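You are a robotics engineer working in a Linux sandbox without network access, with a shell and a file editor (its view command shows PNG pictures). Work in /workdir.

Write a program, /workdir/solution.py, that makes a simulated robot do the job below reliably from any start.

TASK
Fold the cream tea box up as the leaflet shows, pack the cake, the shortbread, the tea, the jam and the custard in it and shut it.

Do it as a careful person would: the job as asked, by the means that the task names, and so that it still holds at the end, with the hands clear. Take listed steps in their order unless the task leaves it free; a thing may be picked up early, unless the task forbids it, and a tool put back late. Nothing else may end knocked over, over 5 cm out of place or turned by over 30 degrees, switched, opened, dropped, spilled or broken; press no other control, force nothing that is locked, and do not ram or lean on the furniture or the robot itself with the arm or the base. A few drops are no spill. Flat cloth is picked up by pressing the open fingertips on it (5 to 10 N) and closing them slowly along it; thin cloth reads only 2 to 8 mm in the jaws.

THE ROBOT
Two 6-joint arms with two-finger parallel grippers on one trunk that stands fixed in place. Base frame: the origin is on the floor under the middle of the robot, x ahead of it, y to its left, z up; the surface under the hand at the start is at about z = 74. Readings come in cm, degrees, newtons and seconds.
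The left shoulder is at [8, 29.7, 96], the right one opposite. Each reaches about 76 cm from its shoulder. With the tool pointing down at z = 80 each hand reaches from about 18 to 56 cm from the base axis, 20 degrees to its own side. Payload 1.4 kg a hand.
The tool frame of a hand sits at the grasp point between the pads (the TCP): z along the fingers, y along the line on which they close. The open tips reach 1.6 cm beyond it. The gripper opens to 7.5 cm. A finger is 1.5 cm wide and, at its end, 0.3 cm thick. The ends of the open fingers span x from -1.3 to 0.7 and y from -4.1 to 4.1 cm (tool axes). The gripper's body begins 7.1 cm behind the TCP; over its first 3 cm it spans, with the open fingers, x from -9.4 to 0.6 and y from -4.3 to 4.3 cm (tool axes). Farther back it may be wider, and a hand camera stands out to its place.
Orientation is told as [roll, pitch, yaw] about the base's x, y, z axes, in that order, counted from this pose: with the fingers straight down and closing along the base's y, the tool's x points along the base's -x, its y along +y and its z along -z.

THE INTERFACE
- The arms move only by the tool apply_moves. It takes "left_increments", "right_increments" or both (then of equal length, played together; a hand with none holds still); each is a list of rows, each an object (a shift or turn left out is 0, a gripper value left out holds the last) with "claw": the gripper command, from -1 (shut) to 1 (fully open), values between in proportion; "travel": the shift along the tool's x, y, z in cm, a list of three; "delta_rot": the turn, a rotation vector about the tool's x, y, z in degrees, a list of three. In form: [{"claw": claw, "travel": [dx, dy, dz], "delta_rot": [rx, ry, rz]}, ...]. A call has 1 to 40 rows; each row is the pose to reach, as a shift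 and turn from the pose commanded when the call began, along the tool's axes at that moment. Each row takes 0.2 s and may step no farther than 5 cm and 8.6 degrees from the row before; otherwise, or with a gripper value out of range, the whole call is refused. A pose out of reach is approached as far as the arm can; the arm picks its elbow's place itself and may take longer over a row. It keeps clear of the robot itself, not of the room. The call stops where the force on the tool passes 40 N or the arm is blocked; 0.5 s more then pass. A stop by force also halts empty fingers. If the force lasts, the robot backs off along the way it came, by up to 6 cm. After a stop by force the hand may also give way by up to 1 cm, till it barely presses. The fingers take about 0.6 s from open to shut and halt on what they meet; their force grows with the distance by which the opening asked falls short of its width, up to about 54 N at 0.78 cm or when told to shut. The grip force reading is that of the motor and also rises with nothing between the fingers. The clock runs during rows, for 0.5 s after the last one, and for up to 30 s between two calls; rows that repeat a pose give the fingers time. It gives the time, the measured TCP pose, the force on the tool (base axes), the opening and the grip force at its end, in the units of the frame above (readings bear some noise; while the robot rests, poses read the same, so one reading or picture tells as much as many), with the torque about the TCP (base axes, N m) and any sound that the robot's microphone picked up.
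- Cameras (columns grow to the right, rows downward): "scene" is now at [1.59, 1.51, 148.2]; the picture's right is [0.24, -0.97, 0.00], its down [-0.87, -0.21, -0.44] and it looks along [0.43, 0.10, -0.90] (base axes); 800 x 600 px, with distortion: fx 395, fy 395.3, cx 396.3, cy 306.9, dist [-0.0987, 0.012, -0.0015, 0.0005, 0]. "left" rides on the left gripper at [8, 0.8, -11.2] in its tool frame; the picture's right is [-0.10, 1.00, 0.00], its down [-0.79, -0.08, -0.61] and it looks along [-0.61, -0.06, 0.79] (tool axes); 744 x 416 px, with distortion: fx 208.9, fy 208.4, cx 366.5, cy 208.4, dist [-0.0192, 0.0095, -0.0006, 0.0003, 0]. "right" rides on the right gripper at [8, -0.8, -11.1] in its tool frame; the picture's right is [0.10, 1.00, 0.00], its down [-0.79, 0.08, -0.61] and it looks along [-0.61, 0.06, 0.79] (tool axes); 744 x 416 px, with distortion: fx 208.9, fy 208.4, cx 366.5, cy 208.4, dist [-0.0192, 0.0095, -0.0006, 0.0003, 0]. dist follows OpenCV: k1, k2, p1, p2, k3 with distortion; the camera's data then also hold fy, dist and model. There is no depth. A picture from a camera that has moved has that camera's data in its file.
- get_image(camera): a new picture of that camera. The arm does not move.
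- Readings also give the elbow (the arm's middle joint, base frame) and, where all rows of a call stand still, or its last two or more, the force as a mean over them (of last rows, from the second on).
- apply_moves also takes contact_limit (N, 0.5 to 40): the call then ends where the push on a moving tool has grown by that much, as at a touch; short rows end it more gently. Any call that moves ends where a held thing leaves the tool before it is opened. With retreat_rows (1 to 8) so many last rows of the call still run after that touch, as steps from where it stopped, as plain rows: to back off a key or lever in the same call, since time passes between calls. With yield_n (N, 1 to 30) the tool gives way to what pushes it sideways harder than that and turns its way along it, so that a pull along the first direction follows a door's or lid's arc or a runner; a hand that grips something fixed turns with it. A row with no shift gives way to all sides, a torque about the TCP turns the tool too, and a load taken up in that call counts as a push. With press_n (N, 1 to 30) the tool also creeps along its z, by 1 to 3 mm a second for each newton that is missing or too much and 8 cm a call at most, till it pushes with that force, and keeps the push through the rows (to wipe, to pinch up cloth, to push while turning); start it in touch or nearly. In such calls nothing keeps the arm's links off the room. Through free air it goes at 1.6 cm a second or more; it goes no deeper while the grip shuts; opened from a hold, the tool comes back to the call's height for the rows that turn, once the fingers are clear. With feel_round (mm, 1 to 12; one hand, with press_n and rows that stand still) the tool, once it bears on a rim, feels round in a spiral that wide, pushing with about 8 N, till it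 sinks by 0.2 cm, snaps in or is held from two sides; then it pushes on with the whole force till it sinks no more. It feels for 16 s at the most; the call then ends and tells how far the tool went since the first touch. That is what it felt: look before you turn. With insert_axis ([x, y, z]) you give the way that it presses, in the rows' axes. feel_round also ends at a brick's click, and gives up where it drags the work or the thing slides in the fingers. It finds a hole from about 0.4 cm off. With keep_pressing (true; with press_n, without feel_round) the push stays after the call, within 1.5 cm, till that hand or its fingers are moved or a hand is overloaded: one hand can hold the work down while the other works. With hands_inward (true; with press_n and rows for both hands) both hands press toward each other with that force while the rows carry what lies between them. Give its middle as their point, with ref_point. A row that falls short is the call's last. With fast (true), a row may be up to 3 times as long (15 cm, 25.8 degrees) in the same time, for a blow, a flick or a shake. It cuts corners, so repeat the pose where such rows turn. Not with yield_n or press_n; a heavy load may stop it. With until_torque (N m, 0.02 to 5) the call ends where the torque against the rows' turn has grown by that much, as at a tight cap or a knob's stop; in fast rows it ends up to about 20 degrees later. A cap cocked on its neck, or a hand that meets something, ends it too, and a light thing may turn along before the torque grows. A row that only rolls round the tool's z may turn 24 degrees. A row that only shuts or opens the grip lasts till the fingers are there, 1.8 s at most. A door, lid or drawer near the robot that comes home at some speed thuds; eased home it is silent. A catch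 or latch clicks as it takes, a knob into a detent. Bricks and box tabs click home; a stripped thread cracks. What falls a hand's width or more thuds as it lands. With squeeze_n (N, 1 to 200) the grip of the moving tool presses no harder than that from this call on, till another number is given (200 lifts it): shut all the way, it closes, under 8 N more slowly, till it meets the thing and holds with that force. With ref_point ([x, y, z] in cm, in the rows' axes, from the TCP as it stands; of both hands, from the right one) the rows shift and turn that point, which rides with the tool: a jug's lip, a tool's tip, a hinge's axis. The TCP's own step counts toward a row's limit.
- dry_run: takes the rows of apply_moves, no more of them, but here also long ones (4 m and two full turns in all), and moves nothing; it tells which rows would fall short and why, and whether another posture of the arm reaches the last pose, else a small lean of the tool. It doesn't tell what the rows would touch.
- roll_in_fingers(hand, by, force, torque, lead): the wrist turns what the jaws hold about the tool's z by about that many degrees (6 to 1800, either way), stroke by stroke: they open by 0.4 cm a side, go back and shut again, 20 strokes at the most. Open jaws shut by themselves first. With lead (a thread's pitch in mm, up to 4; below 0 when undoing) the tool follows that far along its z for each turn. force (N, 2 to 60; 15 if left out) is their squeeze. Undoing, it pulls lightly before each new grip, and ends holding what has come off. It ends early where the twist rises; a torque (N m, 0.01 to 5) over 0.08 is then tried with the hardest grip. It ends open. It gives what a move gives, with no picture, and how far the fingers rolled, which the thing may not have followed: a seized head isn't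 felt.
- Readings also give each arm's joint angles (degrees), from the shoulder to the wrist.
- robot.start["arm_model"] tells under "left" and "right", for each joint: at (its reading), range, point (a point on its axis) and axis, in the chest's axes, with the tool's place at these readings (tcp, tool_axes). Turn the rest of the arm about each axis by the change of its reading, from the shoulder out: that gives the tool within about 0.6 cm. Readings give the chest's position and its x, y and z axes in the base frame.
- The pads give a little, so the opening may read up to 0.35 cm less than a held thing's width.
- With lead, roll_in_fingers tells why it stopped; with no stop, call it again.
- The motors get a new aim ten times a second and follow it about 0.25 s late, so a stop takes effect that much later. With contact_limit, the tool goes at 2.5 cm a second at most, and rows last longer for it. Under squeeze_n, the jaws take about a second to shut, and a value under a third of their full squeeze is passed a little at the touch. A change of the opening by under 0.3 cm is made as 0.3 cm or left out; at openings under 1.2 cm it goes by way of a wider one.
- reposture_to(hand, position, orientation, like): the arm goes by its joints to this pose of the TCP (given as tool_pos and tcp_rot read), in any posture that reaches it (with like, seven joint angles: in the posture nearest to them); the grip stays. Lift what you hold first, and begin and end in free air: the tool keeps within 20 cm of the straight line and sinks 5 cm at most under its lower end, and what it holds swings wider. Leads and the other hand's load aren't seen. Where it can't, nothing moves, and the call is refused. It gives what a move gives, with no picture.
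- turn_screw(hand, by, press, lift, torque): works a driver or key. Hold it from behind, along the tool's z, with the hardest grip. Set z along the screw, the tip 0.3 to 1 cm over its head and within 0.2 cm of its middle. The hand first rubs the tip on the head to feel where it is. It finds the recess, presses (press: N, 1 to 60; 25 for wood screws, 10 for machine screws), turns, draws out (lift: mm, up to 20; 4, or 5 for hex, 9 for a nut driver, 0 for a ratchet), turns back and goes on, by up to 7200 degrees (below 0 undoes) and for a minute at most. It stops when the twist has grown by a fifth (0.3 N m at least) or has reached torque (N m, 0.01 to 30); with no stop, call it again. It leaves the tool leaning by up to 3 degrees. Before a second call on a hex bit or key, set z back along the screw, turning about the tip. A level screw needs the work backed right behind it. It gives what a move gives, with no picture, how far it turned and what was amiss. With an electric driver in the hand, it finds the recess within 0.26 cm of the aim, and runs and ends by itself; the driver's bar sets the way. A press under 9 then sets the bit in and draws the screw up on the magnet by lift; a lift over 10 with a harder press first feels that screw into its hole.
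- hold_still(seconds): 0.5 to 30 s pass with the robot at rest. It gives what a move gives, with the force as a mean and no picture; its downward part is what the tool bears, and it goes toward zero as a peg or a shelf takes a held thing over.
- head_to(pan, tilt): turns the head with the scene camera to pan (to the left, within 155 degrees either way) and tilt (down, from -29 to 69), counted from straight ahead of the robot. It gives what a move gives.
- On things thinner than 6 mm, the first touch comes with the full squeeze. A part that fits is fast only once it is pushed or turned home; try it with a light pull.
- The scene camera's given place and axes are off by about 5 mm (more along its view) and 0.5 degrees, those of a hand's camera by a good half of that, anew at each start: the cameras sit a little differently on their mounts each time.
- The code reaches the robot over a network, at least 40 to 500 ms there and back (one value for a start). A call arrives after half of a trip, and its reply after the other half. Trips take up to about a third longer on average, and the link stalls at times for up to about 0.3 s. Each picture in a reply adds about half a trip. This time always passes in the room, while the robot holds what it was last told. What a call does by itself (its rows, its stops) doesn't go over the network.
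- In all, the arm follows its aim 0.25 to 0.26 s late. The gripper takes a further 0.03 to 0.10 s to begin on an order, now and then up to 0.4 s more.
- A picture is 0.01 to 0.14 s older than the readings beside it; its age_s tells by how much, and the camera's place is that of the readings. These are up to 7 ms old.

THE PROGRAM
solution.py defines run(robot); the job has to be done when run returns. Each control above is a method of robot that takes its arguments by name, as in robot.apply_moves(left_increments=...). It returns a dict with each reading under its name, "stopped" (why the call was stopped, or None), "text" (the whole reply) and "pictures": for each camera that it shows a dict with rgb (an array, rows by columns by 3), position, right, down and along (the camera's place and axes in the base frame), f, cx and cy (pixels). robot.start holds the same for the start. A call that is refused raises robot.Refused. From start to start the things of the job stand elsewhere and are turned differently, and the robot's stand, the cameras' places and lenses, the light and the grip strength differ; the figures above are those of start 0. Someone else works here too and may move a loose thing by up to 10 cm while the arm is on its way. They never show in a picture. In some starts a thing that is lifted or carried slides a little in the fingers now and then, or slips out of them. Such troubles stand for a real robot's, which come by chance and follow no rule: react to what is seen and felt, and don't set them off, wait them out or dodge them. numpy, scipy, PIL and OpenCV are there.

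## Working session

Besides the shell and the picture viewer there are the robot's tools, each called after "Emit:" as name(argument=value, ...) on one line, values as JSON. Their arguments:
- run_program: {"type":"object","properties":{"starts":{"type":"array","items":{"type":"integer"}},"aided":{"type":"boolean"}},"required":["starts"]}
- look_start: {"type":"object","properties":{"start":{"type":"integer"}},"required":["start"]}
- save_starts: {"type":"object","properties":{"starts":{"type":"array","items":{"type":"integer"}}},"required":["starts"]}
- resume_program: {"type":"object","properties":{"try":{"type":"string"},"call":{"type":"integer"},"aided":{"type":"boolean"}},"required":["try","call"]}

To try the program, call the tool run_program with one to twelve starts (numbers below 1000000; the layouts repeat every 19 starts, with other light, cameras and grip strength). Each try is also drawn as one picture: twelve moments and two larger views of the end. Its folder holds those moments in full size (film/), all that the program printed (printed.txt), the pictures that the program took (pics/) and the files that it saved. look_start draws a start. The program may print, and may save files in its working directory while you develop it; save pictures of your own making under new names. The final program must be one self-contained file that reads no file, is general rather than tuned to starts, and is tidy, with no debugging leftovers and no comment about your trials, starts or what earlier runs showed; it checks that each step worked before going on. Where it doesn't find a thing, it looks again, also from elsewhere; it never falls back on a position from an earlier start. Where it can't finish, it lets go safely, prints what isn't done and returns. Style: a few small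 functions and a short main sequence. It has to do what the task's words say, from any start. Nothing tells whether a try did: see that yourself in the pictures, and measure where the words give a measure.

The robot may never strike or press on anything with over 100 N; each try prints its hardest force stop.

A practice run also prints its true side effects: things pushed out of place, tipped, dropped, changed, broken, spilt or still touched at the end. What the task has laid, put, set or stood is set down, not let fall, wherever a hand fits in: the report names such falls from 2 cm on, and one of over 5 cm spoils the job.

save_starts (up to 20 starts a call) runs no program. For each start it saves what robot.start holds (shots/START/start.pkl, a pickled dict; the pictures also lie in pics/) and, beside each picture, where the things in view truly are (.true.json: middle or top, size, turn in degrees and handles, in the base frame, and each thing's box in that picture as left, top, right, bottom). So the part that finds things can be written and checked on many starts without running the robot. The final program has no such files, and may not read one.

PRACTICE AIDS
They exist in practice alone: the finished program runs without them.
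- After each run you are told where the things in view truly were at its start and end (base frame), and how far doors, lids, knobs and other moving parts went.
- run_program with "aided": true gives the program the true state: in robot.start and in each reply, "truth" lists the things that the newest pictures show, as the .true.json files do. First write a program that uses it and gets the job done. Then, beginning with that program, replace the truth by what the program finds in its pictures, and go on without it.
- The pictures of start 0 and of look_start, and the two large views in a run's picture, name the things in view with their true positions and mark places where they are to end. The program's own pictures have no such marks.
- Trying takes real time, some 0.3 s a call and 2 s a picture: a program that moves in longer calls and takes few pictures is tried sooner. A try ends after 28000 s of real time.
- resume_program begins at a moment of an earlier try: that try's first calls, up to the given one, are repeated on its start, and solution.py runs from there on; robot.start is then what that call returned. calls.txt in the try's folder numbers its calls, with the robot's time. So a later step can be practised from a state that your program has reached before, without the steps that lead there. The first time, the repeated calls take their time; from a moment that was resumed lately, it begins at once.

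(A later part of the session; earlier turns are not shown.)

```bash
cd /workdir; wc -l src/*.py; cat src/a_geo.py
```

```text
  214 src/a_geo.py
  488 src/b_see.py
  238 src/c_move.py
  327 src/d_prep.py
   28 src/dbg.py
  135 src/dev.py
  269 src/e_fold.py
   80 src/f_pack.py
   16 src/g_main.py
 1795 total
"""Folds the cream tea box, packs it and shuts it.

Lengths are in cm. The box's own frame has its origin on the table under the middle of the
floor panel, with X toward the box's left side, Y toward its front wall and Z up.
"""
import itertools
import re
from typing import NamedTuple

import cv2
import numpy as np
from scipy.spatial.transform import Rotation

TABLE = 74.0
CARD = 0.3
X_AXIS, Y_AXIS, Z_AXIS = np.eye(3)
DOWN = -Z_AXIS
OPEN = 7.5
TIP = np.array([0, 0, 1.6])


class GiveUp(Exception):
    """The job can't be finished."""


class Stopped(Exception):
    """A move was stopped or could not be followed."""


# ---------------------------------------------------------------- geometry

def unit(v):
    v = np.asarray(v, float)
    return v / np.linalg.norm(v, axis=-1, keepdims=True)


def turn(rotvec):
    """The rotation matrix of a rotation vector in radians."""
    angle = np.sqrt(rotvec[0] ** 2 + rotvec[1] ** 2 + rotvec[2] ** 2)
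    if angle < 1e-9:
        return np.eye(3)
    x, y, z = np.asarray(rotvec) / angle
    k = np.array([[0, -z, y], [z, 0, -x], [-y, x, 0]])
    return np.eye(3) + np.sin(angle) * k + (1 - np.cos(angle)) * k @ k


def spin(axis, degrees):
    return turn(np.asarray(axis, float) * np.radians(degrees))


def rotvec_of(matrix):
    return Rotation.from_matrix(matrix).as_rotvec()


def frame(z, x):
    """Tool axes with the fingers along z and the camera's side as near to x as can be."""
    z = unit(z)
    x = unit(x - z * np.dot(x, z))
    return np.c_[x, np.cross(z, x), z]


def tool_axes(roll_pitch_yaw):
    return Rotation.from_euler('xyz', roll_pitch_yaw, degrees=True).as_matrix() @ np.diag([-1., 1, -1])


class Chain:
    """One arm's kinematics."""
    JOINTS = [0, 1, 3, 4, 5, 6]

    def __init__(self, start, side):
        model, chest = start['arm_model'][side], np.round(start['chest position'], 1)
        self.home = np.radians(model['at'])[self.JOINTS]
        self.low, self.high = np.radians(model['range'])[self.JOINTS].T
        self.points = np.array(model['point'])[self.JOINTS] + chest
        self.axes = unit(np.array(model['axis'])[self.JOINTS])
        self.tcp = np.array(model['tcp']) + chest
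        self.tool = Rotation.from_matrix(np.array(model['tool_axes']).T).as_matrix()

    def forward(self, q):
        """The TCP, the tool's axes, and a point on and the axis of each joint."""
        rot, shift, points, axes = np.eye(3), np.zeros(3), [], []
        for point, axis, angle in zip(self.points, self.axes, q - self.home):
            points.append(rot @ point + shift)
            axes.append(rot @ axis)
            rot = rot @ turn(axis * angle)
            shift = points[-1] - rot @ point
        return rot @ self.tcp + shift, rot @ self.tool, np.array(points), np.array(axes)

    def guess(self, pos, rot):
        """Joint angles from which to seek a pose."""
        out = pos - rot @ [4.4, 0, 18] - self.points[0]
        q = np.r_[np.arctan2(out[1], out[0]) * self.axes[0, 2], np.radians([30, 70, 80, 90, 0])]
        _, tool, _, axes = self.forward(q)
        q[5] = np.arctan2(np.cross(tool[:, 0], rot[:, 0]) @ axes[5], tool[:, 0] @ rot[:, 0])
        return q

    def inverse(self, pos, rot, q, error):
        """The joint angles near q for a pose of the TCP, and by how much they miss it."""
        for _ in range(40):
            tcp, tool, points, axes = self.forward(q)
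            miss = np.r_[pos - tcp, 20 * rotvec_of(rot @ tool.T)]
            if np.abs(miss).max() < 0.005:
                break
            jac = np.c_[np.cross(axes, tcp - points), 20 * axes].T
            step = np.linalg.solve(jac.T @ jac + 0.05 * np.eye(6), jac.T @ miss)
            q = np.clip(q + step * min(1, 0.4 / np.abs(step).max()), self.low + error, self.high + error)
        return q, np.abs(miss).max()


def block(xs, ys, zs):
    return np.array([(x, y, z) for x in xs for y in ys for z in zs], float)


def hand_shape(opening):
    """The corners of the hand's convex parts, in tool axes."""
    parts = []
    for sign in (1, -1):
        blade = np.vstack([block((-0.6, 0.6), (0, 0.3), [1.6]), block((-3.4, 0.6), (0, 1.4), [-1.6]),
                           block((-5.6, 0.6), (0, 2.6), [-3.8]), block((-5.6, 0.6), (0, 3.0), [-5.5])])
        root = np.vstack([block((-9.4, 0.6), (0, 3.6), (-7.1, -5.4)), block([-5.6], (0, 2.6), [-3.8])])
        parts += [(part + [0, opening / 2, 0]) * [1, sign, 1] for part in (blade, root)]
    return parts + [block((-9.4, 0.6), (-4.3, 4.3), (-10.1, -7.1)), block((-7.6, -1.4), (-3, 3), (-20, -10.1)),
                    block((-1.4, 10), (-2.2, 2.2), (-14.2, -10.6))]


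# ---------------------------------------------------------------- the blank

def both_halves(half):
    return half + [(-x, y) for x, y in half[::-1]]


def blank_panels():
    """For each panel: its parent, a point on its crease, the way out from there, its outline."""
    panels = {
        'floor': (None, (0, 0), (0, 0), both_halves([(9.65, -8.15), (9.65, 8.15)])),
        'front': ('floor', (0, 8.15), (0, 1), both_halves([(9.65, 8.15), (9.7, 13.46)])),
        'top': ('front', (0, 13.46), (0, 1), both_halves([(9.4, 13.46), (9.4, 14.13)])),
        'inner': ('top', (0, 14.13), (0, 1), both_halves(
            [(9.35, 14.13), (9.1, 19.1), (6.9, 19.1), (6.8, 19.4), (3.6, 19.4), (3.5, 19.1)])),
        'back': ('floor', (0, -8.15), (0, -1), both_halves([(9.6, -8.15), (9.6, -13.46)])),
        'lid': ('back', (0, -13.46), (0, -1), both_halves([(9.2, -13.46), (9.2, -28.76)])),
        'flap': ('lid', (0, -28.76), (0, -1), both_halves([(8.75, -28.76), (7.55, -33.25)]))}
    side = [(9.65, -7.82), (14.97, -7.82), (14.97, 7.82), (9.65, 7.82)]
    ear = [(9.95, 7.82), (14.8, 7.82), (14.8, 11.9), (13.75, 13.65), (9.95, 13.65)]
    wing = [(9.2, -14.1), (10.2, -14.4), (11.2, -15.2), (12.4, -16.7), (13.7, -19.1), (13.7, -26.4), (9.2, -28.1)]
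    for s, name in ((1, 'left'), (-1, 'right')):
        panels[name + ' side'] = ('floor', (s * 9.65, 0), (s, 0), np.array(side) * [s, 1])
        panels[name + ' front ear'] = (name + ' side', (0, 7.82), (0, 1), np.array(ear) * [s, 1])
        panels[name + ' back ear'] = (name + ' side', (0, -7.82), (0, -1), np.array(ear) * [s, -1])
        panels[name + ' wing'] = ('lid', (s * 9.2, 0), (s, 0), np.array(wing) * [s, 1])
    return panels


class Blank:
    """The card as hinged panels, with the edges and lines that a camera can see on it."""
    PANELS = blank_panels()
    NAMES = list(PANELS)
    SCALE, CORNER = 20, np.array([-18, -36])

    def __init__(self):
        self.labels = np.full((58 * self.SCALE, 36 * self.SCALE), -1, np.int16)
        self.moved_by = np.eye(len(self.NAMES), dtype=bool)
        edges = []
        lines = [(0, (s * 3.7, 7.45), (s * 7.0, 7.45)) for s in (1, -1)]
        for i, (parent, point, out, outline) in enumerate(self.PANELS.values()):
            outline = np.array(outline, float)
            cv2.fillPoly(self.labels, [np.int32((outline - self.CORNER) * self.SCALE)], i)
            edges += [(i, a, b) for a, b in zip(outline, np.roll(outline, -1, 0))]
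            if parent:
                self.moved_by[i] |= self.moved_by[self.NAMES.index(parent)]
                if self.NAMES[i] not in ('top', 'inner'):
                    lines.append((i, *outline[np.abs((outline - point) @ out) < 0.01]))
        samples = [(i, is_line, *point, *unit(np.subtract(b, a)))
                   for is_line, group in enumerate((edges, lines)) for i, a, b in group
                   for point in self.along(np.array(a), np.array(b))]
        samples = np.array(samples)
        self.panel, self.is_line = samples[:, 0].astype(int), samples[:, 1] > 0
        self.point, self.tangent = (np.c_[samples[:, k:k + 2], np.zeros(len(samples))] for k in (2, 4))
        aside = np.cross(self.tangent, Z_AXIS)
        left, right = (self.label_at((self.point + k * aside)[:, :2]) < 0 for k in (0.12, -0.12))
        self.cut_face = aside * (left * 1.0 - right)[:, None]

    @staticmethod
    def along(a, b):
        count = int(np.linalg.norm(b - a) / 0.7)
        return [a + (b - a) * (k + 0.5) / count for k in range(count)]

    def place(self, pose, angles):
        """Each panel's rotation and shift from the flat drawing, and its crease's point and axis."""
        rots, shifts = [turn(Z_AXIS * pose[2])], [np.array([pose[0], pose[1], TABLE + CARD / 2])]
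        pivots, axes = [shifts[0]], [Z_AXIS]
        for (parent, point, out, _), angle in zip(list(self.PANELS.values())[1:], angles):
            k, point, axis = self.NAMES.index(parent), np.array([*point, 0]), np.array([out[1], -out[0], 0])
            pivots.append(rots[k] @ point + shifts[k])
            axes.append(rots[k] @ axis)
            rots.append(rots[k] @ turn(axis * angle))
            shifts.append(pivots[-1] - rots[-1] @ point)
        return np.array(rots), np.array(shifts), np.array(pivots), np.array(axes)

    def label_at(self, flat):
        cells = np.clip((flat - self.CORNER) * self.SCALE, 0, np.array(self.labels.shape[::-1]) - 1).astype(int)
        return self.labels[cells[..., 1], cells[..., 0]]

    def cast(self, rots, shifts, eye, rays):
        """The first panel on each ray (-1 for none), and how far away it is."""
        starts = np.einsum('pji,pj->pi', rots, eye - shifts)[:, None]
        rays = rays @ rots
        far = -starts[..., 2] / np.where(np.abs(rays[..., 2]) < 1e-6, 1e-6, rays[..., 2])
        labels = self.label_at(starts[..., :2] + rays[..., :2] * far[..., None])
        far[(labels != np.arange(len(rots))[:, None]) | (far < 0)] = np.inf
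        return np.where(np.isfinite(far.min(0)), far.argmin(0), -1), far.min(0)


BLANK = Blank()
```

```bash
cd /workdir; cat src/c_move.py
```

```text
# ---------------------------------------------------------------- motion

class Way(NamedTuple):
    """A waypoint: the tool's point `on` is to be at `point`, and to push with `force` there."""
    point: np.ndarray
    axes: np.ndarray
    opening: float = 0
    on: np.ndarray = TIP
    force: np.ndarray = np.zeros(3)

    def tcp(self):
        return self.point - self.axes @ self.on

    def shifted(self, shift):
        return self._replace(point=self.point + shift)

    def pressing(self, newtons):
        return self._replace(force=-newtons * Z_AXIS)


class Hand:
    """Turns waypoints into rows, allowing for the joints' errors, friction and softness."""
    STIFFNESS = np.array([8000, 8000, 8000, 1800, 1600, 1600])
    FRICTION = np.radians([0.28, 1.05, 0.75, 0.7, 0.65, 0.62])

    def __init__(self, belief, side):
        self.belief, self.side, self.chain = belief, side, belief.chains[side]
        self.opening, self.sag, self.trim = OPEN, np.zeros(6), np.zeros(6)
        self.restart()

    def restart(self):
        """Plans on from the measured pose."""
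        self.lose_track()
        self.aim = self.command = self.belief.joints[self.side]
        self.drag, self.torque = np.zeros(6), np.zeros(6)
        self.commit()

    def commit(self):
        """Notes that all that was planned has been played."""
        self.played = self.aim, self.command, self.drag, self.torque, self.opening

    def out_of_reach(self, way):
        """Drops what was planned and not played, and returns the exception that says why."""
        self.aim, self.command, self.drag, self.torque, self.opening = self.played
        return Stopped(f'the {self.side} hand cannot reach {way.point.round()}')

    def lose_track(self):
        """The robot counts the next rows from about the measured pose."""
        self.sent, self.lost = (self.reading('tool_pos'), tool_axes(self.reading('tcp_rot')), self.opening), True

    def bridge(self, row):
        """Rows from the pose last sent to another row."""
        (pos, rot, _), (end, axes, opening) = self.sent, row
        swing = rotvec_of(rot.T @ axes)
        count = int(max(np.linalg.norm(end - pos) / 2, np.linalg.norm(swing) / 0.1)) + 1
        return [(pos + k * (end - pos), rot @ turn(swing * k), opening) for k in np.arange(1, count + 1) / count]

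    def reading(self, name):
        return np.array(self.belief.readings[f'{self.side}_{name}'])

    def where(self, on=TIP):
        tcp, tool = self.belief.arm(self.side)[:2]
        return tcp + tool @ on

    def outward(self, point):
        return unit((point - self.chain.points[0]) * [1, 1, 0])

    def aimed(self):
        """The waypoint at which the hand is meant to be now."""
        tcp, tool = self.chain.forward(self.aim + self.belief.joint_error(self.side))[:2]
        return Way(tcp + tool @ TIP, tool, self.opening)

    def solve(self, way, near=None):
        """The joint readings for a waypoint, or None where it is out of reach."""
        error = self.belief.joint_error(self.side)
        seed = self.chain.guess(way.tcp(), way.axes) if near is None else near + error
        q, miss = self.chain.inverse(way.tcp(), way.axes, seed, error)
        return q - error if miss < 0.3 else None

    def leaned(self, way):
        """A waypoint with the fingers leaning away from the shoulder by as much as the arm's reach demands."""
        out = self.outward(way.point)
        for lean in np.arange(0, 56, 2):
            leaning = way._replace(axes=spin(np.cross(DOWN, out), lean) @ way.axes)
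            if self.solve(leaning.shifted(1.5 * out)) is not None:
                return leaning
        raise self.out_of_reach(way)

    def step(self, q, torque, opening, pace):
        """Rows that take the arm to the joint readings q, loaded with a torque."""
        self.drag = np.clip(self.drag + (q - self.aim) / 0.003, -1, 1)
        command = q + self.sag + self.trim + self.drag * self.FRICTION + torque / self.STIFFNESS
        command = np.clip(command, self.chain.low, self.chain.high)
        for count in itertools.count(1):
            shares = np.linspace(0, 1, count + 1)
            poses = [self.chain.forward(self.command + k * (command - self.command))[:2] for k in shares]
            if all(np.linalg.norm(b[0] - a[0]) < pace and np.trace(a[1].T @ b[1]) > 1 + 2 * np.cos(0.14)
                   for a, b in zip(poses, poses[1:])):
                break
        rows = [(*pose, self.opening + k * (opening - self.opening)) for pose, k in zip(poses[1:], shares[1:])]
        self.aim, self.command, self.torque, self.opening = q, command, torque, opening
        return rows

    def rows(self, ways, pace=2.5):
        """Rows along straight lines through waypoints, each of about `pace` cm at the most."""
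        rows = []
        for way in map(self.leaned, ways):
            now, torque = self.aimed(), self.torque
            start, swing = now.tcp() + now.axes @ way.on, rotvec_of(now.axes.T @ way.axes)
            count = int(max(np.linalg.norm(way.point - start) / pace, np.linalg.norm(swing) / 0.1,
                            abs(way.opening - now.opening) / 1.5)) + 1
            for k in np.arange(1, count + 1) / count:
                between = way._replace(point=start + k * (way.point - start), axes=now.axes @ turn(swing * k))
                q = self.solve(between, self.aim)
                if q is None:
                    raise self.out_of_reach(way)
                joints, axes = self.chain.forward(q + self.belief.joint_error(self.side))[2:]
                load = (np.cross(between.point - joints, way.force) * axes).sum(1)
                rows += self.step(q, torque + k * (load - torque), now.opening + k * (way.opening - now.opening), 4.5)
        return rows

    def raised(self, way, height):
        """A waypoint lifted to a height over the table, and drawn in as far as the reach demands."""
        high = way.pressing(0).shifted(Z_AXIS * max(0, TABLE + height - way.point[2]))
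        for pull in range(20):
            if self.solve(high.shifted((1.5 - pull) * self.outward(way.point))) is not None:
                return high.shifted(-pull * self.outward(way.point))
        raise self.out_of_reach(way)

    def travel(self, way, height):
        """Rows that rise to a height, swing across and come down to a waypoint."""
        self.trim, way = np.zeros(6), self.leaned(way)
        rows = self.rows([self.raised(self.aimed(), height)], 3.5)
        return rows + self.step(self.solve(self.raised(way, height)), np.zeros(6), way.opening, 4.5) + self.rows([way])

    def correct(self):
        """Lets the next rows take out what the hand is off its aim."""
        joints = self.belief.joints[self.side]
        error = self.aim - joints
        self.trim = np.clip(self.trim + error * np.where(error * self.drag > 0, 0.9, 0.4), -0.03, 0.03)
        self.aim = joints

    def increments(self, rows):
        pos, rot, _ = self.sent
        return [{'claw': float(np.clip(2 * opening / OPEN - 1, -1, 1)), 'travel': (rot.T @ (p - pos)).tolist(),
                 'delta_rot': np.degrees(rotvec_of(rot.T @ r)).tolist()} for p, r, opening in rows]


class Rig:
    """The robot with both hands and all that is known of the scene."""

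    def __init__(self, robot):
        self.robot, self.belief = robot, Belief(robot.start)
        self.left, self.right = self.hands = Hand(self.belief, 'left'), Hand(self.belief, 'right')
        self.clicks, self.treats = 0, {}

    def note(self, reply):
        self.belief.note(reply)
        self.clicks += sum(heard.count('click') for heard in re.findall('heard: .*', reply['text']))
        return reply

    def play(self, plans, **options):
        """Plays each hand's rows together, and goes on where the robot stops because something left a pinch."""
        while any(plans.values()):
            length = min(40, max(map(len, plans.values())))
            part = {hand: (rows + (rows or [hand.sent])[-1:] * length)[:length] for hand, rows in plans.items()}
            reply = self.note(self.robot.apply_moves(
                **{hand.side + '_increments': hand.increments(rows) for hand, rows in part.items()}, **options))
            slip = re.search(r'row (\d+).*left the tool', reply['text'])
            if 'out of reach' in reply['text'] or reply['stopped'] and not slip:
                for hand in self.hands:
                    hand.restart()
                raise Stopped(reply['stopped'] or 'out of reach')
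            done = int(slip[1]) if slip else length
            for hand, rows in part.items():
                hand.sent, plans[hand] = rows[done - 1], plans[hand][done:]
            for hand in self.hands if slip else ():
                row = hand.sent
                hand.lose_track()
                plans[hand] = hand.bridge(row) + plans.get(hand, [])
        for hand in plans:
            hand.commit()

    def move(self, hand, ways, pace=2.5, rest=0, **options):
        rows = hand.rows(ways, pace)
        self.play({hand: rows + rows[-1:] * rest}, **options)

    def resync(self, hand):
        """Gives a hand in free air a pose outright, so that its rows count from a pose that is known."""
        position, orientation = hand.reading('tool_pos') + 0.5 * Z_AXIS, hand.reading('tcp_rot')
        self.note(self.robot.reposture_to(hand=hand.side, position=position.tolist(), orientation=orientation.tolist()))
        hand.restart()
        hand.sent, hand.lost = (position, tool_axes(orientation), hand.opening), False
        hand.command = hand.chain.inverse(*hand.sent[:2], hand.command, 0)[0]
        hand.commit()

    def rise(self, hand, height):
        self.move(hand, [hand.aimed(), hand.raised(hand.aimed(), height)])

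    def go(self, hand, way, height=9):
        """Travels through free air, and learns there how far the joints sag."""
        if hand.lost:
            self.rise(hand, height)
            self.resync(hand)
        self.play({hand: hand.travel(way, height)})
        hand.sag += 0.25 * np.clip(hand.aim - self.belief.joints[hand.side], -0.02, 0.02)

    def settle(self, hand, way, within=0.25):
        """Brings the hand to a waypoint nearby, correcting until it is there."""
        for _ in range(4):
            if np.linalg.norm(way.point - hand.where(way.on)) < within:
                break
            hand.correct()
            self.move(hand, [way], 1)

    def reach(self, hand, way, height=9):
        self.go(hand, way, height)
        self.settle(hand, way)

    def trace(self, hand, ways, each=2, pace=1.5, **options):
        """Follows waypoints closely, correcting after every few."""
        for first in range(0, len(ways), each):
            hand.correct()
            self.move(hand, ways[first:first + each], pace, **options)

    def wait(self, seconds):
        for left in np.arange(seconds, 0.4, -30):
            self.note(self.robot.hold_still(seconds=float(min(left, 30))))

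    def picture(self, name):
        return self.belief.view(name, self.robot.get_image(camera=name)['pictures'][name])

    def spot(self, x, y, z=0):
        """A point given in the box's frame."""
        origin, axes = self.belief.box()
        return origin + axes @ [x, y, z]
```

```bash
cd /workdir; cat src/e_fold.py
```

```text
# ---------------------------------------------------------------- folding

def inspect(rig, hand, y, names, guesses):
    """Draws a hand back to where it hides nothing, and measures creases. Returns the sum of their angles."""
    rig.go(hand, leaning(hand, rig.spot(1, y, 12), -X_AXIS, hand.opening), 10)
    look(rig, hand, names, guesses)
    return sum(map(rig.belief.angle, names))


class Crease:
    """A level crease of a panel, with waypoints in the plane across it: out from the crease, and up."""

    def __init__(self, rig, name, along=0):
        _, point, out, outline = BLANK.PANELS[name]
        axes, lengthwise = rig.belief.box()[1], np.abs([out[1], out[0], 0])
        self.length = ((np.array(outline) - point) @ out).max() - 0.3 * (name == 'inner')
        self.origin = rig.spot(*point, CARD / 2) + along * axes @ lengthwise
        self.out, self.camera = axes @ [*out, 0], -axes @ lengthwise
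        self.outer = np.sign(frame(DOWN, self.camera)[:, 1] @ self.out)

    def way(self, place, gap, finger, roll=0, force=(0, 0)):
        """Puts a fingertip (1 the outer, -1 the inner) at a place, with the hand rolled inward by so many radians."""
        axes = frame(self.out * np.sin(roll) + DOWN * np.cos(roll), self.camera)
        return Way(self.origin + place[0] * self.out + place[1] * Z_AXIS, axes, gap,
                   np.array([0, self.outer * finger * gap / 2, 1.6]), force[0] * self.out + force[1] * Z_AXIS)

    def span(self, inner, outer, force=(0, 0)):
        """Puts both fingertips at their places."""
        gap = np.subtract(outer, inner)
        return self.way(inner, np.hypot(*gap), -1, np.arctan2(gap[1], gap[0]), force)


def polar(radius, degrees):
    return radius * np.array([np.cos(np.radians(degrees)), np.sin(np.radians(degrees))])


def pry(rig, hand, crease, start, end=54):
    """Bends a flat panel up: one finger presses behind the crease, the other catches the edge, and the hand rolls."""
    edge = polar(crease.length, start)
    back, bite = min(2.2, 6.85 - edge[0]), min(0.9, edge[1] + 0.2)

    def stance(degrees, opening=0):
        span = polar(crease.length, degrees) + [back - 0.2, 0]
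        gap, roll = np.sqrt(span @ span - bite ** 2), np.arctan2(span[1], span[0]) - np.arcsin(bite / np.hypot(*span))
        return crease.way((0.2 - back, CARD / 2), max(gap, opening), -1, roll, (0, -20))._replace(opening=opening)

    astride, pinch = crease.way((OPEN / 4 - back, CARD / 2), OPEN, -0.5, -0.03), stance(start)
    press(rig, hand, astride, 20, 7)
    rig.move(hand, [pinch._replace(opening=2 * abs(pinch.on[1]) - 0.35)], 1, 2, squeeze_n=200)
    hand.opening = 0
    rig.move(hand, [stance(degrees) for degrees in np.linspace(start + 2, end, 10)], 1.5, squeeze_n=12)
    hand.opening = float(hand.reading('opening'))
    rig.move(hand, [stance(end, OPEN), astride.pressing(20)], 1.5, squeeze_n=200)
    rig.rise(hand, 8)


def crease_over(rig, hand, crease, start, end, seconds):
    """Pushes a raised panel over with the outer finger, first by its edge, then by its face, and holds it there."""
    edge, radius = polar(crease.length, start), crease.length - 1.4
    low = np.clip(edge[1] - 1.8, 0.2, radius)

    def face(degrees, off=0.2, push=4):
        return crease.way(polar(radius, degrees) + polar(off, degrees - 90), 3, 1, force=polar(push, degrees + 90))

    rig.reach(hand, crease.way(edge + [1.2, 1], OPEN, 1), 7)
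    rig.trace(hand, [crease.way((edge[0] + 1.2, low), OPEN, 1)])
    ways = [crease.way((edge[0], low), OPEN, 1, force=(push, 0)) for push in (0, -4)]
    for degrees in np.arange(start + 8, 75, 8):
        out, up = polar(crease.length, degrees)
        ways.append(crease.way((out, min(low + up - edge[1], radius)), 5, 1, force=(-4, 2)))
    rig.move(hand, ways, 0.7)
    rig.trace(hand, [face(degrees, push=3) for degrees in (90, 100, min(end, 110))], 1)
    rig.trace(hand, [face(degrees) for degrees in np.linspace(122, end, 6) if end > 122])
    rig.wait(seconds)
    rig.move(hand, [face(degrees, 0.4, 0) for degrees in np.linspace(end, 92, 5)]
             + [crease.way((1.5, up), 3, 1) for up in (radius + 1, 8)])


def fold_panel(rig, name, along, holder, end, seconds, need):
    """Creases a flat panel with the right hand till it stays up at an angle, while the left one holds the card."""
    def act():
        hold(rig, rig.left, *holder)
        crease, angle = Crease(rig, name, along), max(rig.belief.angle(name), 0)
        if angle < 11:
            pry(rig, rig.right, crease, angle)
        else:
            crease_over(rig, rig.right, crease, max(angle, 15), end, seconds)

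    aside = -15 if 'side' in name else -34
    persist(rig, f'fold the {name}', act, lambda: inspect(rig, rig.right, aside, [name], range(0, 115, 4)) > need, 8)


def swing_ear(rig, hand, s, t, end):
    """Swings an ear in with the outer finger, then pinches it against its side. s and t are the signs of its X and Y."""
    box = rig.belief.box()[1]
    axes = frame(DOWN * np.cos(0.58) - t * box[:, 1] * np.sin(0.58), t * box[:, 1])
    outer = np.sign(axes[:, 1] @ box[:, 0]) * s

    def way(inward, ahead, gap, finger, z=1.6, force=(0, 0)):
        """Puts a finger's leading edge so far inward of the ear's crease, and ahead of it along the unfolded ear."""
        return Way(rig.spot(s * (9.65 - inward), t * (7.82 + ahead), z), axes, gap,
                   np.array([-0.6, outer * finger * gap / 2, 1.6]), box @ [-s * force[0], t * force[1], 0])

    def arc(degrees, radius, finger):
        ahead, inward = polar(radius, degrees) + polar(1, degrees - 90) * [0.5, 0.15]
        gap = 4 if finger > 0 else inward + np.interp(degrees, (120, 135), (3.3, 0.25))
        return way(inward, ahead, gap, finger, force=polar(1, -degrees))

    rig.reach(hand, way(-2.6, 4.7, 5, 1, 6.5), 8)
    rig.trace(hand, [way(-2.6, 4.7, 5, 1)])
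    rig.trace(hand, [arc(degrees, 4.7, 1) for degrees in (0, 15, 30, 45, 60, 75, 90, 100, 110)], 3)
    rig.move(hand, [arc(75, 4.7, 1), arc(50, 4.9, 1), way(3, 6, 4, 1), way(1.8, 6, 5.1, -1)])
    for group in ((40, 70, 90), (105, 120), (135, (135 + end) / 2, end)):
        rig.trace(hand, [arc(degrees, np.interp(degrees, (70, 135), (2.8, 4.2)), -1) for degrees in group], 3)
    rig.wait(2)
    rig.move(hand, [arc(degrees, 4.2, -1).pressing(0) for degrees in (145, 130, 110, 90, 65)] + [way(3.8, 3.5, 7, -1, 8)])


def fold_ears(rig, hand, helper, holder, end):
    """Folds in the two ears at the front or the back end."""
    t = 1 if end == 'front' else -1
    for s, side in ((1, 'left'), (-1, 'right')):
        name = f'{side} {end} ear'

        def act():
            hold(rig, helper, *holder)
            swing_ear(rig, hand, s, t, 155)

        persist(rig, f'fold the {name}', act, lambda: inspect(rig, hand, 16 * t, [name], range(-15, 115, 5)) > 65)


def scoop_front(rig, hand):
    """Scoops the front up with the outer finger and bends it over the ears."""
    crease = Crease(rig, 'front')
    rig.reach(hand, crease.way((12.3, 2), OPEN, 1, -0.7), 8)
    rig.trace(hand, [crease.way(place, OPEN, 1, -0.7) for place in ((12.3, 0.25), (11.9, -0.4))], 1)
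    rig.move(hand, [crease.way((9.2, -0.4), OPEN, 1, -0.7)], 1)
    rig.move(hand, [crease.way(polar(9, degrees), OPEN - degrees / 29, 1, degrees / 290 - 0.7)
                    for degrees in (10, 20, 30, 45, 60, 75, 85)], 1.5)
    arc = [crease.way(polar(4.1, degrees) + [0.8, 5.4], 4.5, 1, -0.4) for degrees in (115, 135, 155, 175)]
    rig.trace(hand, arc)
    rig.wait(3)
    rig.move(hand, arc[::-1] + [crease.way(place, 4.5, 1, -0.4) for place in ((4, 9), (6, 12))])


def roll_front(rig, hand):
    """Rolls the inner wall over the ears with the inner finger, while the outer one comes to back the front wall."""
    crease, belief = Crease(rig, 'front'), rig.belief

    def way(front, curl, off=0.2, push=0):
        place = (polar(5.31, front) + polar(0.67, front + min(0.7 * curl, 85))
                 + polar(4.1, front + curl) + polar(off, front + curl - 90))
        gap = min(6, np.interp(curl, (110, 145), (1.4, 0.4)) - place[0]) if curl > 100 else 6
        return crease.way(place, gap, -1, force=(0, -push))

    start = np.array([belief.angle('front'), belief.angle('top') + belief.angle('inner')])
    upright = np.array([max(start[0], 76), max(start[1] + 8, 42)])
    rig.reach(hand, way(*start, 2.5).shifted(Z_AXIS), 12)
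    rig.trace(hand, [way(*angles) for angles in np.linspace(start, upright, 3)], 1)
    rig.trace(hand, [way(np.interp(curl, (60, 130), (78, 87)), curl, push=3)
                     for curl in np.arange(155, upright[1] + 5, -14)[::-1]], 1, squeeze_n=10)


def lock_tabs(rig, hand):
    """Pinches the walls together, so that the tabs are over their slots, and wipes the inner wall down."""
    crease, hand.opening = Crease(rig, 'front'), 0
    for height, squeeze in ((1.5, 8), (1.3, 16), (1.3, 30), (0.8, 30)):
        if hand.reading('opening') > 0.95:
            rig.move(hand, [crease.way((-0.35, height), 0, 0)], 1, 6, squeeze_n=squeeze)
    for newtons in (12, 20, 28):
        rig.move(hand, [crease.way((-0.35, 0.3), 0, 0, force=(0, -newtons))], 1, 3, squeeze_n=15)
    hand.opening = float(hand.reading('opening'))
    rig.move(hand, [crease.way(place, gap, 1) for place, gap in (((0.4, 1), 1.5), ((0.9, 1.5), 7), ((0.9, 8), 7))], 1.5,
             squeeze_n=200)


def seat_tabs(rig, hand):
    """Presses the front wall's top down, so that the tabs go right home."""
    way = leaning(hand, rig.spot(0, 7.6, 5.6), rig.belief.box()[1][:, 1], 1.5)
    rig.reach(hand, way.shifted(1.2 * Z_AXIS))
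    for newtons in (3, 12, 20, 26):
        rig.move(hand, [way.pressing(newtons)], 1, 3)
    rig.rise(hand, 10)


FRONT = ['front', 'top', 'inner']
FRONT_SHAPES = [(0, top, 0) for top in range(0, 30, 5)] + [(90, 90, 90)] + [
    (front, 0.6 * curl, 0.4 * curl) for front in range(20, 91, 10) for curl in range(20, 150, 15)]


def lift_front_edge(rig, holder):
    """Pries the front's free edge off the table, so that a finger will get under it."""
    def act():
        hold(rig, rig.right, *holder)
        pry(rig, rig.left, Crease(rig, 'inner', -2.3), max(rig.belief.angle('top'), 0), 62)

    persist(rig, 'lift the front edge', act, lambda: inspect(rig, rig.left, 22, ['top'], range(0, 40, 3)) > 6.5)


def fold_front(rig, holder):
    """Raises the front wall and rolls it over the ears till its tabs click."""
    belief, hand, clicks = rig.belief, rig.left, rig.clicks

    def act():
        if sum(map(belief.angle, FRONT)) < 5:
            lift_front_edge(rig, holder)
        hold(rig, rig.right, *holder)
        slope = sum(map(belief.angle, FRONT))
        if slope < 55:
            return scoop_front(rig, hand)
        if slope < 255:
            roll_front(rig, hand)
            lock_tabs(rig, hand)
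        if slope > 255 or rig.clicks > clicks:
            seat_tabs(rig, hand)

    persist(rig, 'lock the front wall', act,
            lambda: inspect(rig, hand, 16, FRONT, FRONT_SHAPES) > 255 and rig.clicks > clicks, 9)
    for name in FRONT + ['left side', 'right side', 'left front ear', 'right front ear']:
        belief.expect(name, 90, 0.5)


def fold_tray(rig):
    """The leaflet's steps 2 to 5: sides up, ears in, front wall up and rolled over."""
    at_front, at_back = (-2.5, 11, -20), (-2.5, -6.8, 30)
    lift_front_edge(rig, at_back)
    for name, x in (('left side', CLOSE_IN), ('right side', FARTHER_OUT)):
        slide_box(rig, (x, FOLDING_Y), 11)
        fold_panel(rig, name, -4.5, at_front, 160, 30, 72)
    fold_ears(rig, rig.right, rig.left, at_front, 'back')
    clear_the_way(rig)
    fold_ears(rig, rig.left, rig.right, at_back, 'front')
    fold_front(rig, at_back)


def lid_point(back, lid, reach, off=0):
    """In the back crease's plane: the point so far along the lid, and so far off its outer face."""
    return polar(5.31, back) + polar(reach, back + lid) + polar(off + CARD / 2, back + lid - 90)


def lift_lid(rig, hand):
    """Takes the flap and creases the back wall with it, so that the lid stays clear of the table."""
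    hold(rig, rig.left, -2.5, 0, -20)
    crease = Crease(rig, 'back')

    def way(back, gap, depth=2.6):
        slope = min(back - 36, 35)
        return crease.way(lid_point(back, 0, 15.3, -CARD / 2) + polar(depth, slope + 90), gap, 0, np.radians(slope))

    start = max(rig.belief.angle('back'), 0)
    rig.reach(hand, way(start, 4, 6), 8)
    rig.trace(hand, [way(start, 4)])
    rig.move(hand, [way(start, 0)], rest=4, squeeze_n=8)
    rig.move(hand, [way(back, 0) for back in np.linspace(start, 64, 9)])
    rig.move(hand, [way(back, 0) for back in (55, 45, 35, 25, 18)] + [way(18, 3), way(18, 3, 7)], squeeze_n=200)


def crease_lid(rig):
    """Creases the flap, the wings and the back wall while the lid can still be pressed on the table."""
    clear_the_way(rig)
    slide_box(rig, (FARTHER_OUT, PACKING_Y), 1)
    fold_panel(rig, 'flap', -2, (-2.5, -4.5, -25), 110, 0, 40)
    for name, x in (('right wing', FARTHER_OUT), ('left wing', CLOSE_IN)):
        slide_box(rig, (x, PACKING_Y), 1)
        fold_panel(rig, name, -24.3, (-2.1, -9.3, -22, 28), 172, 15, 87)
    persist(rig, 'raise the back wall', lambda: lift_lid(rig, rig.right),
            lambda: inspect(rig, rig.right, -36, ['back'], range(0, 40, 2)) > 11)
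```

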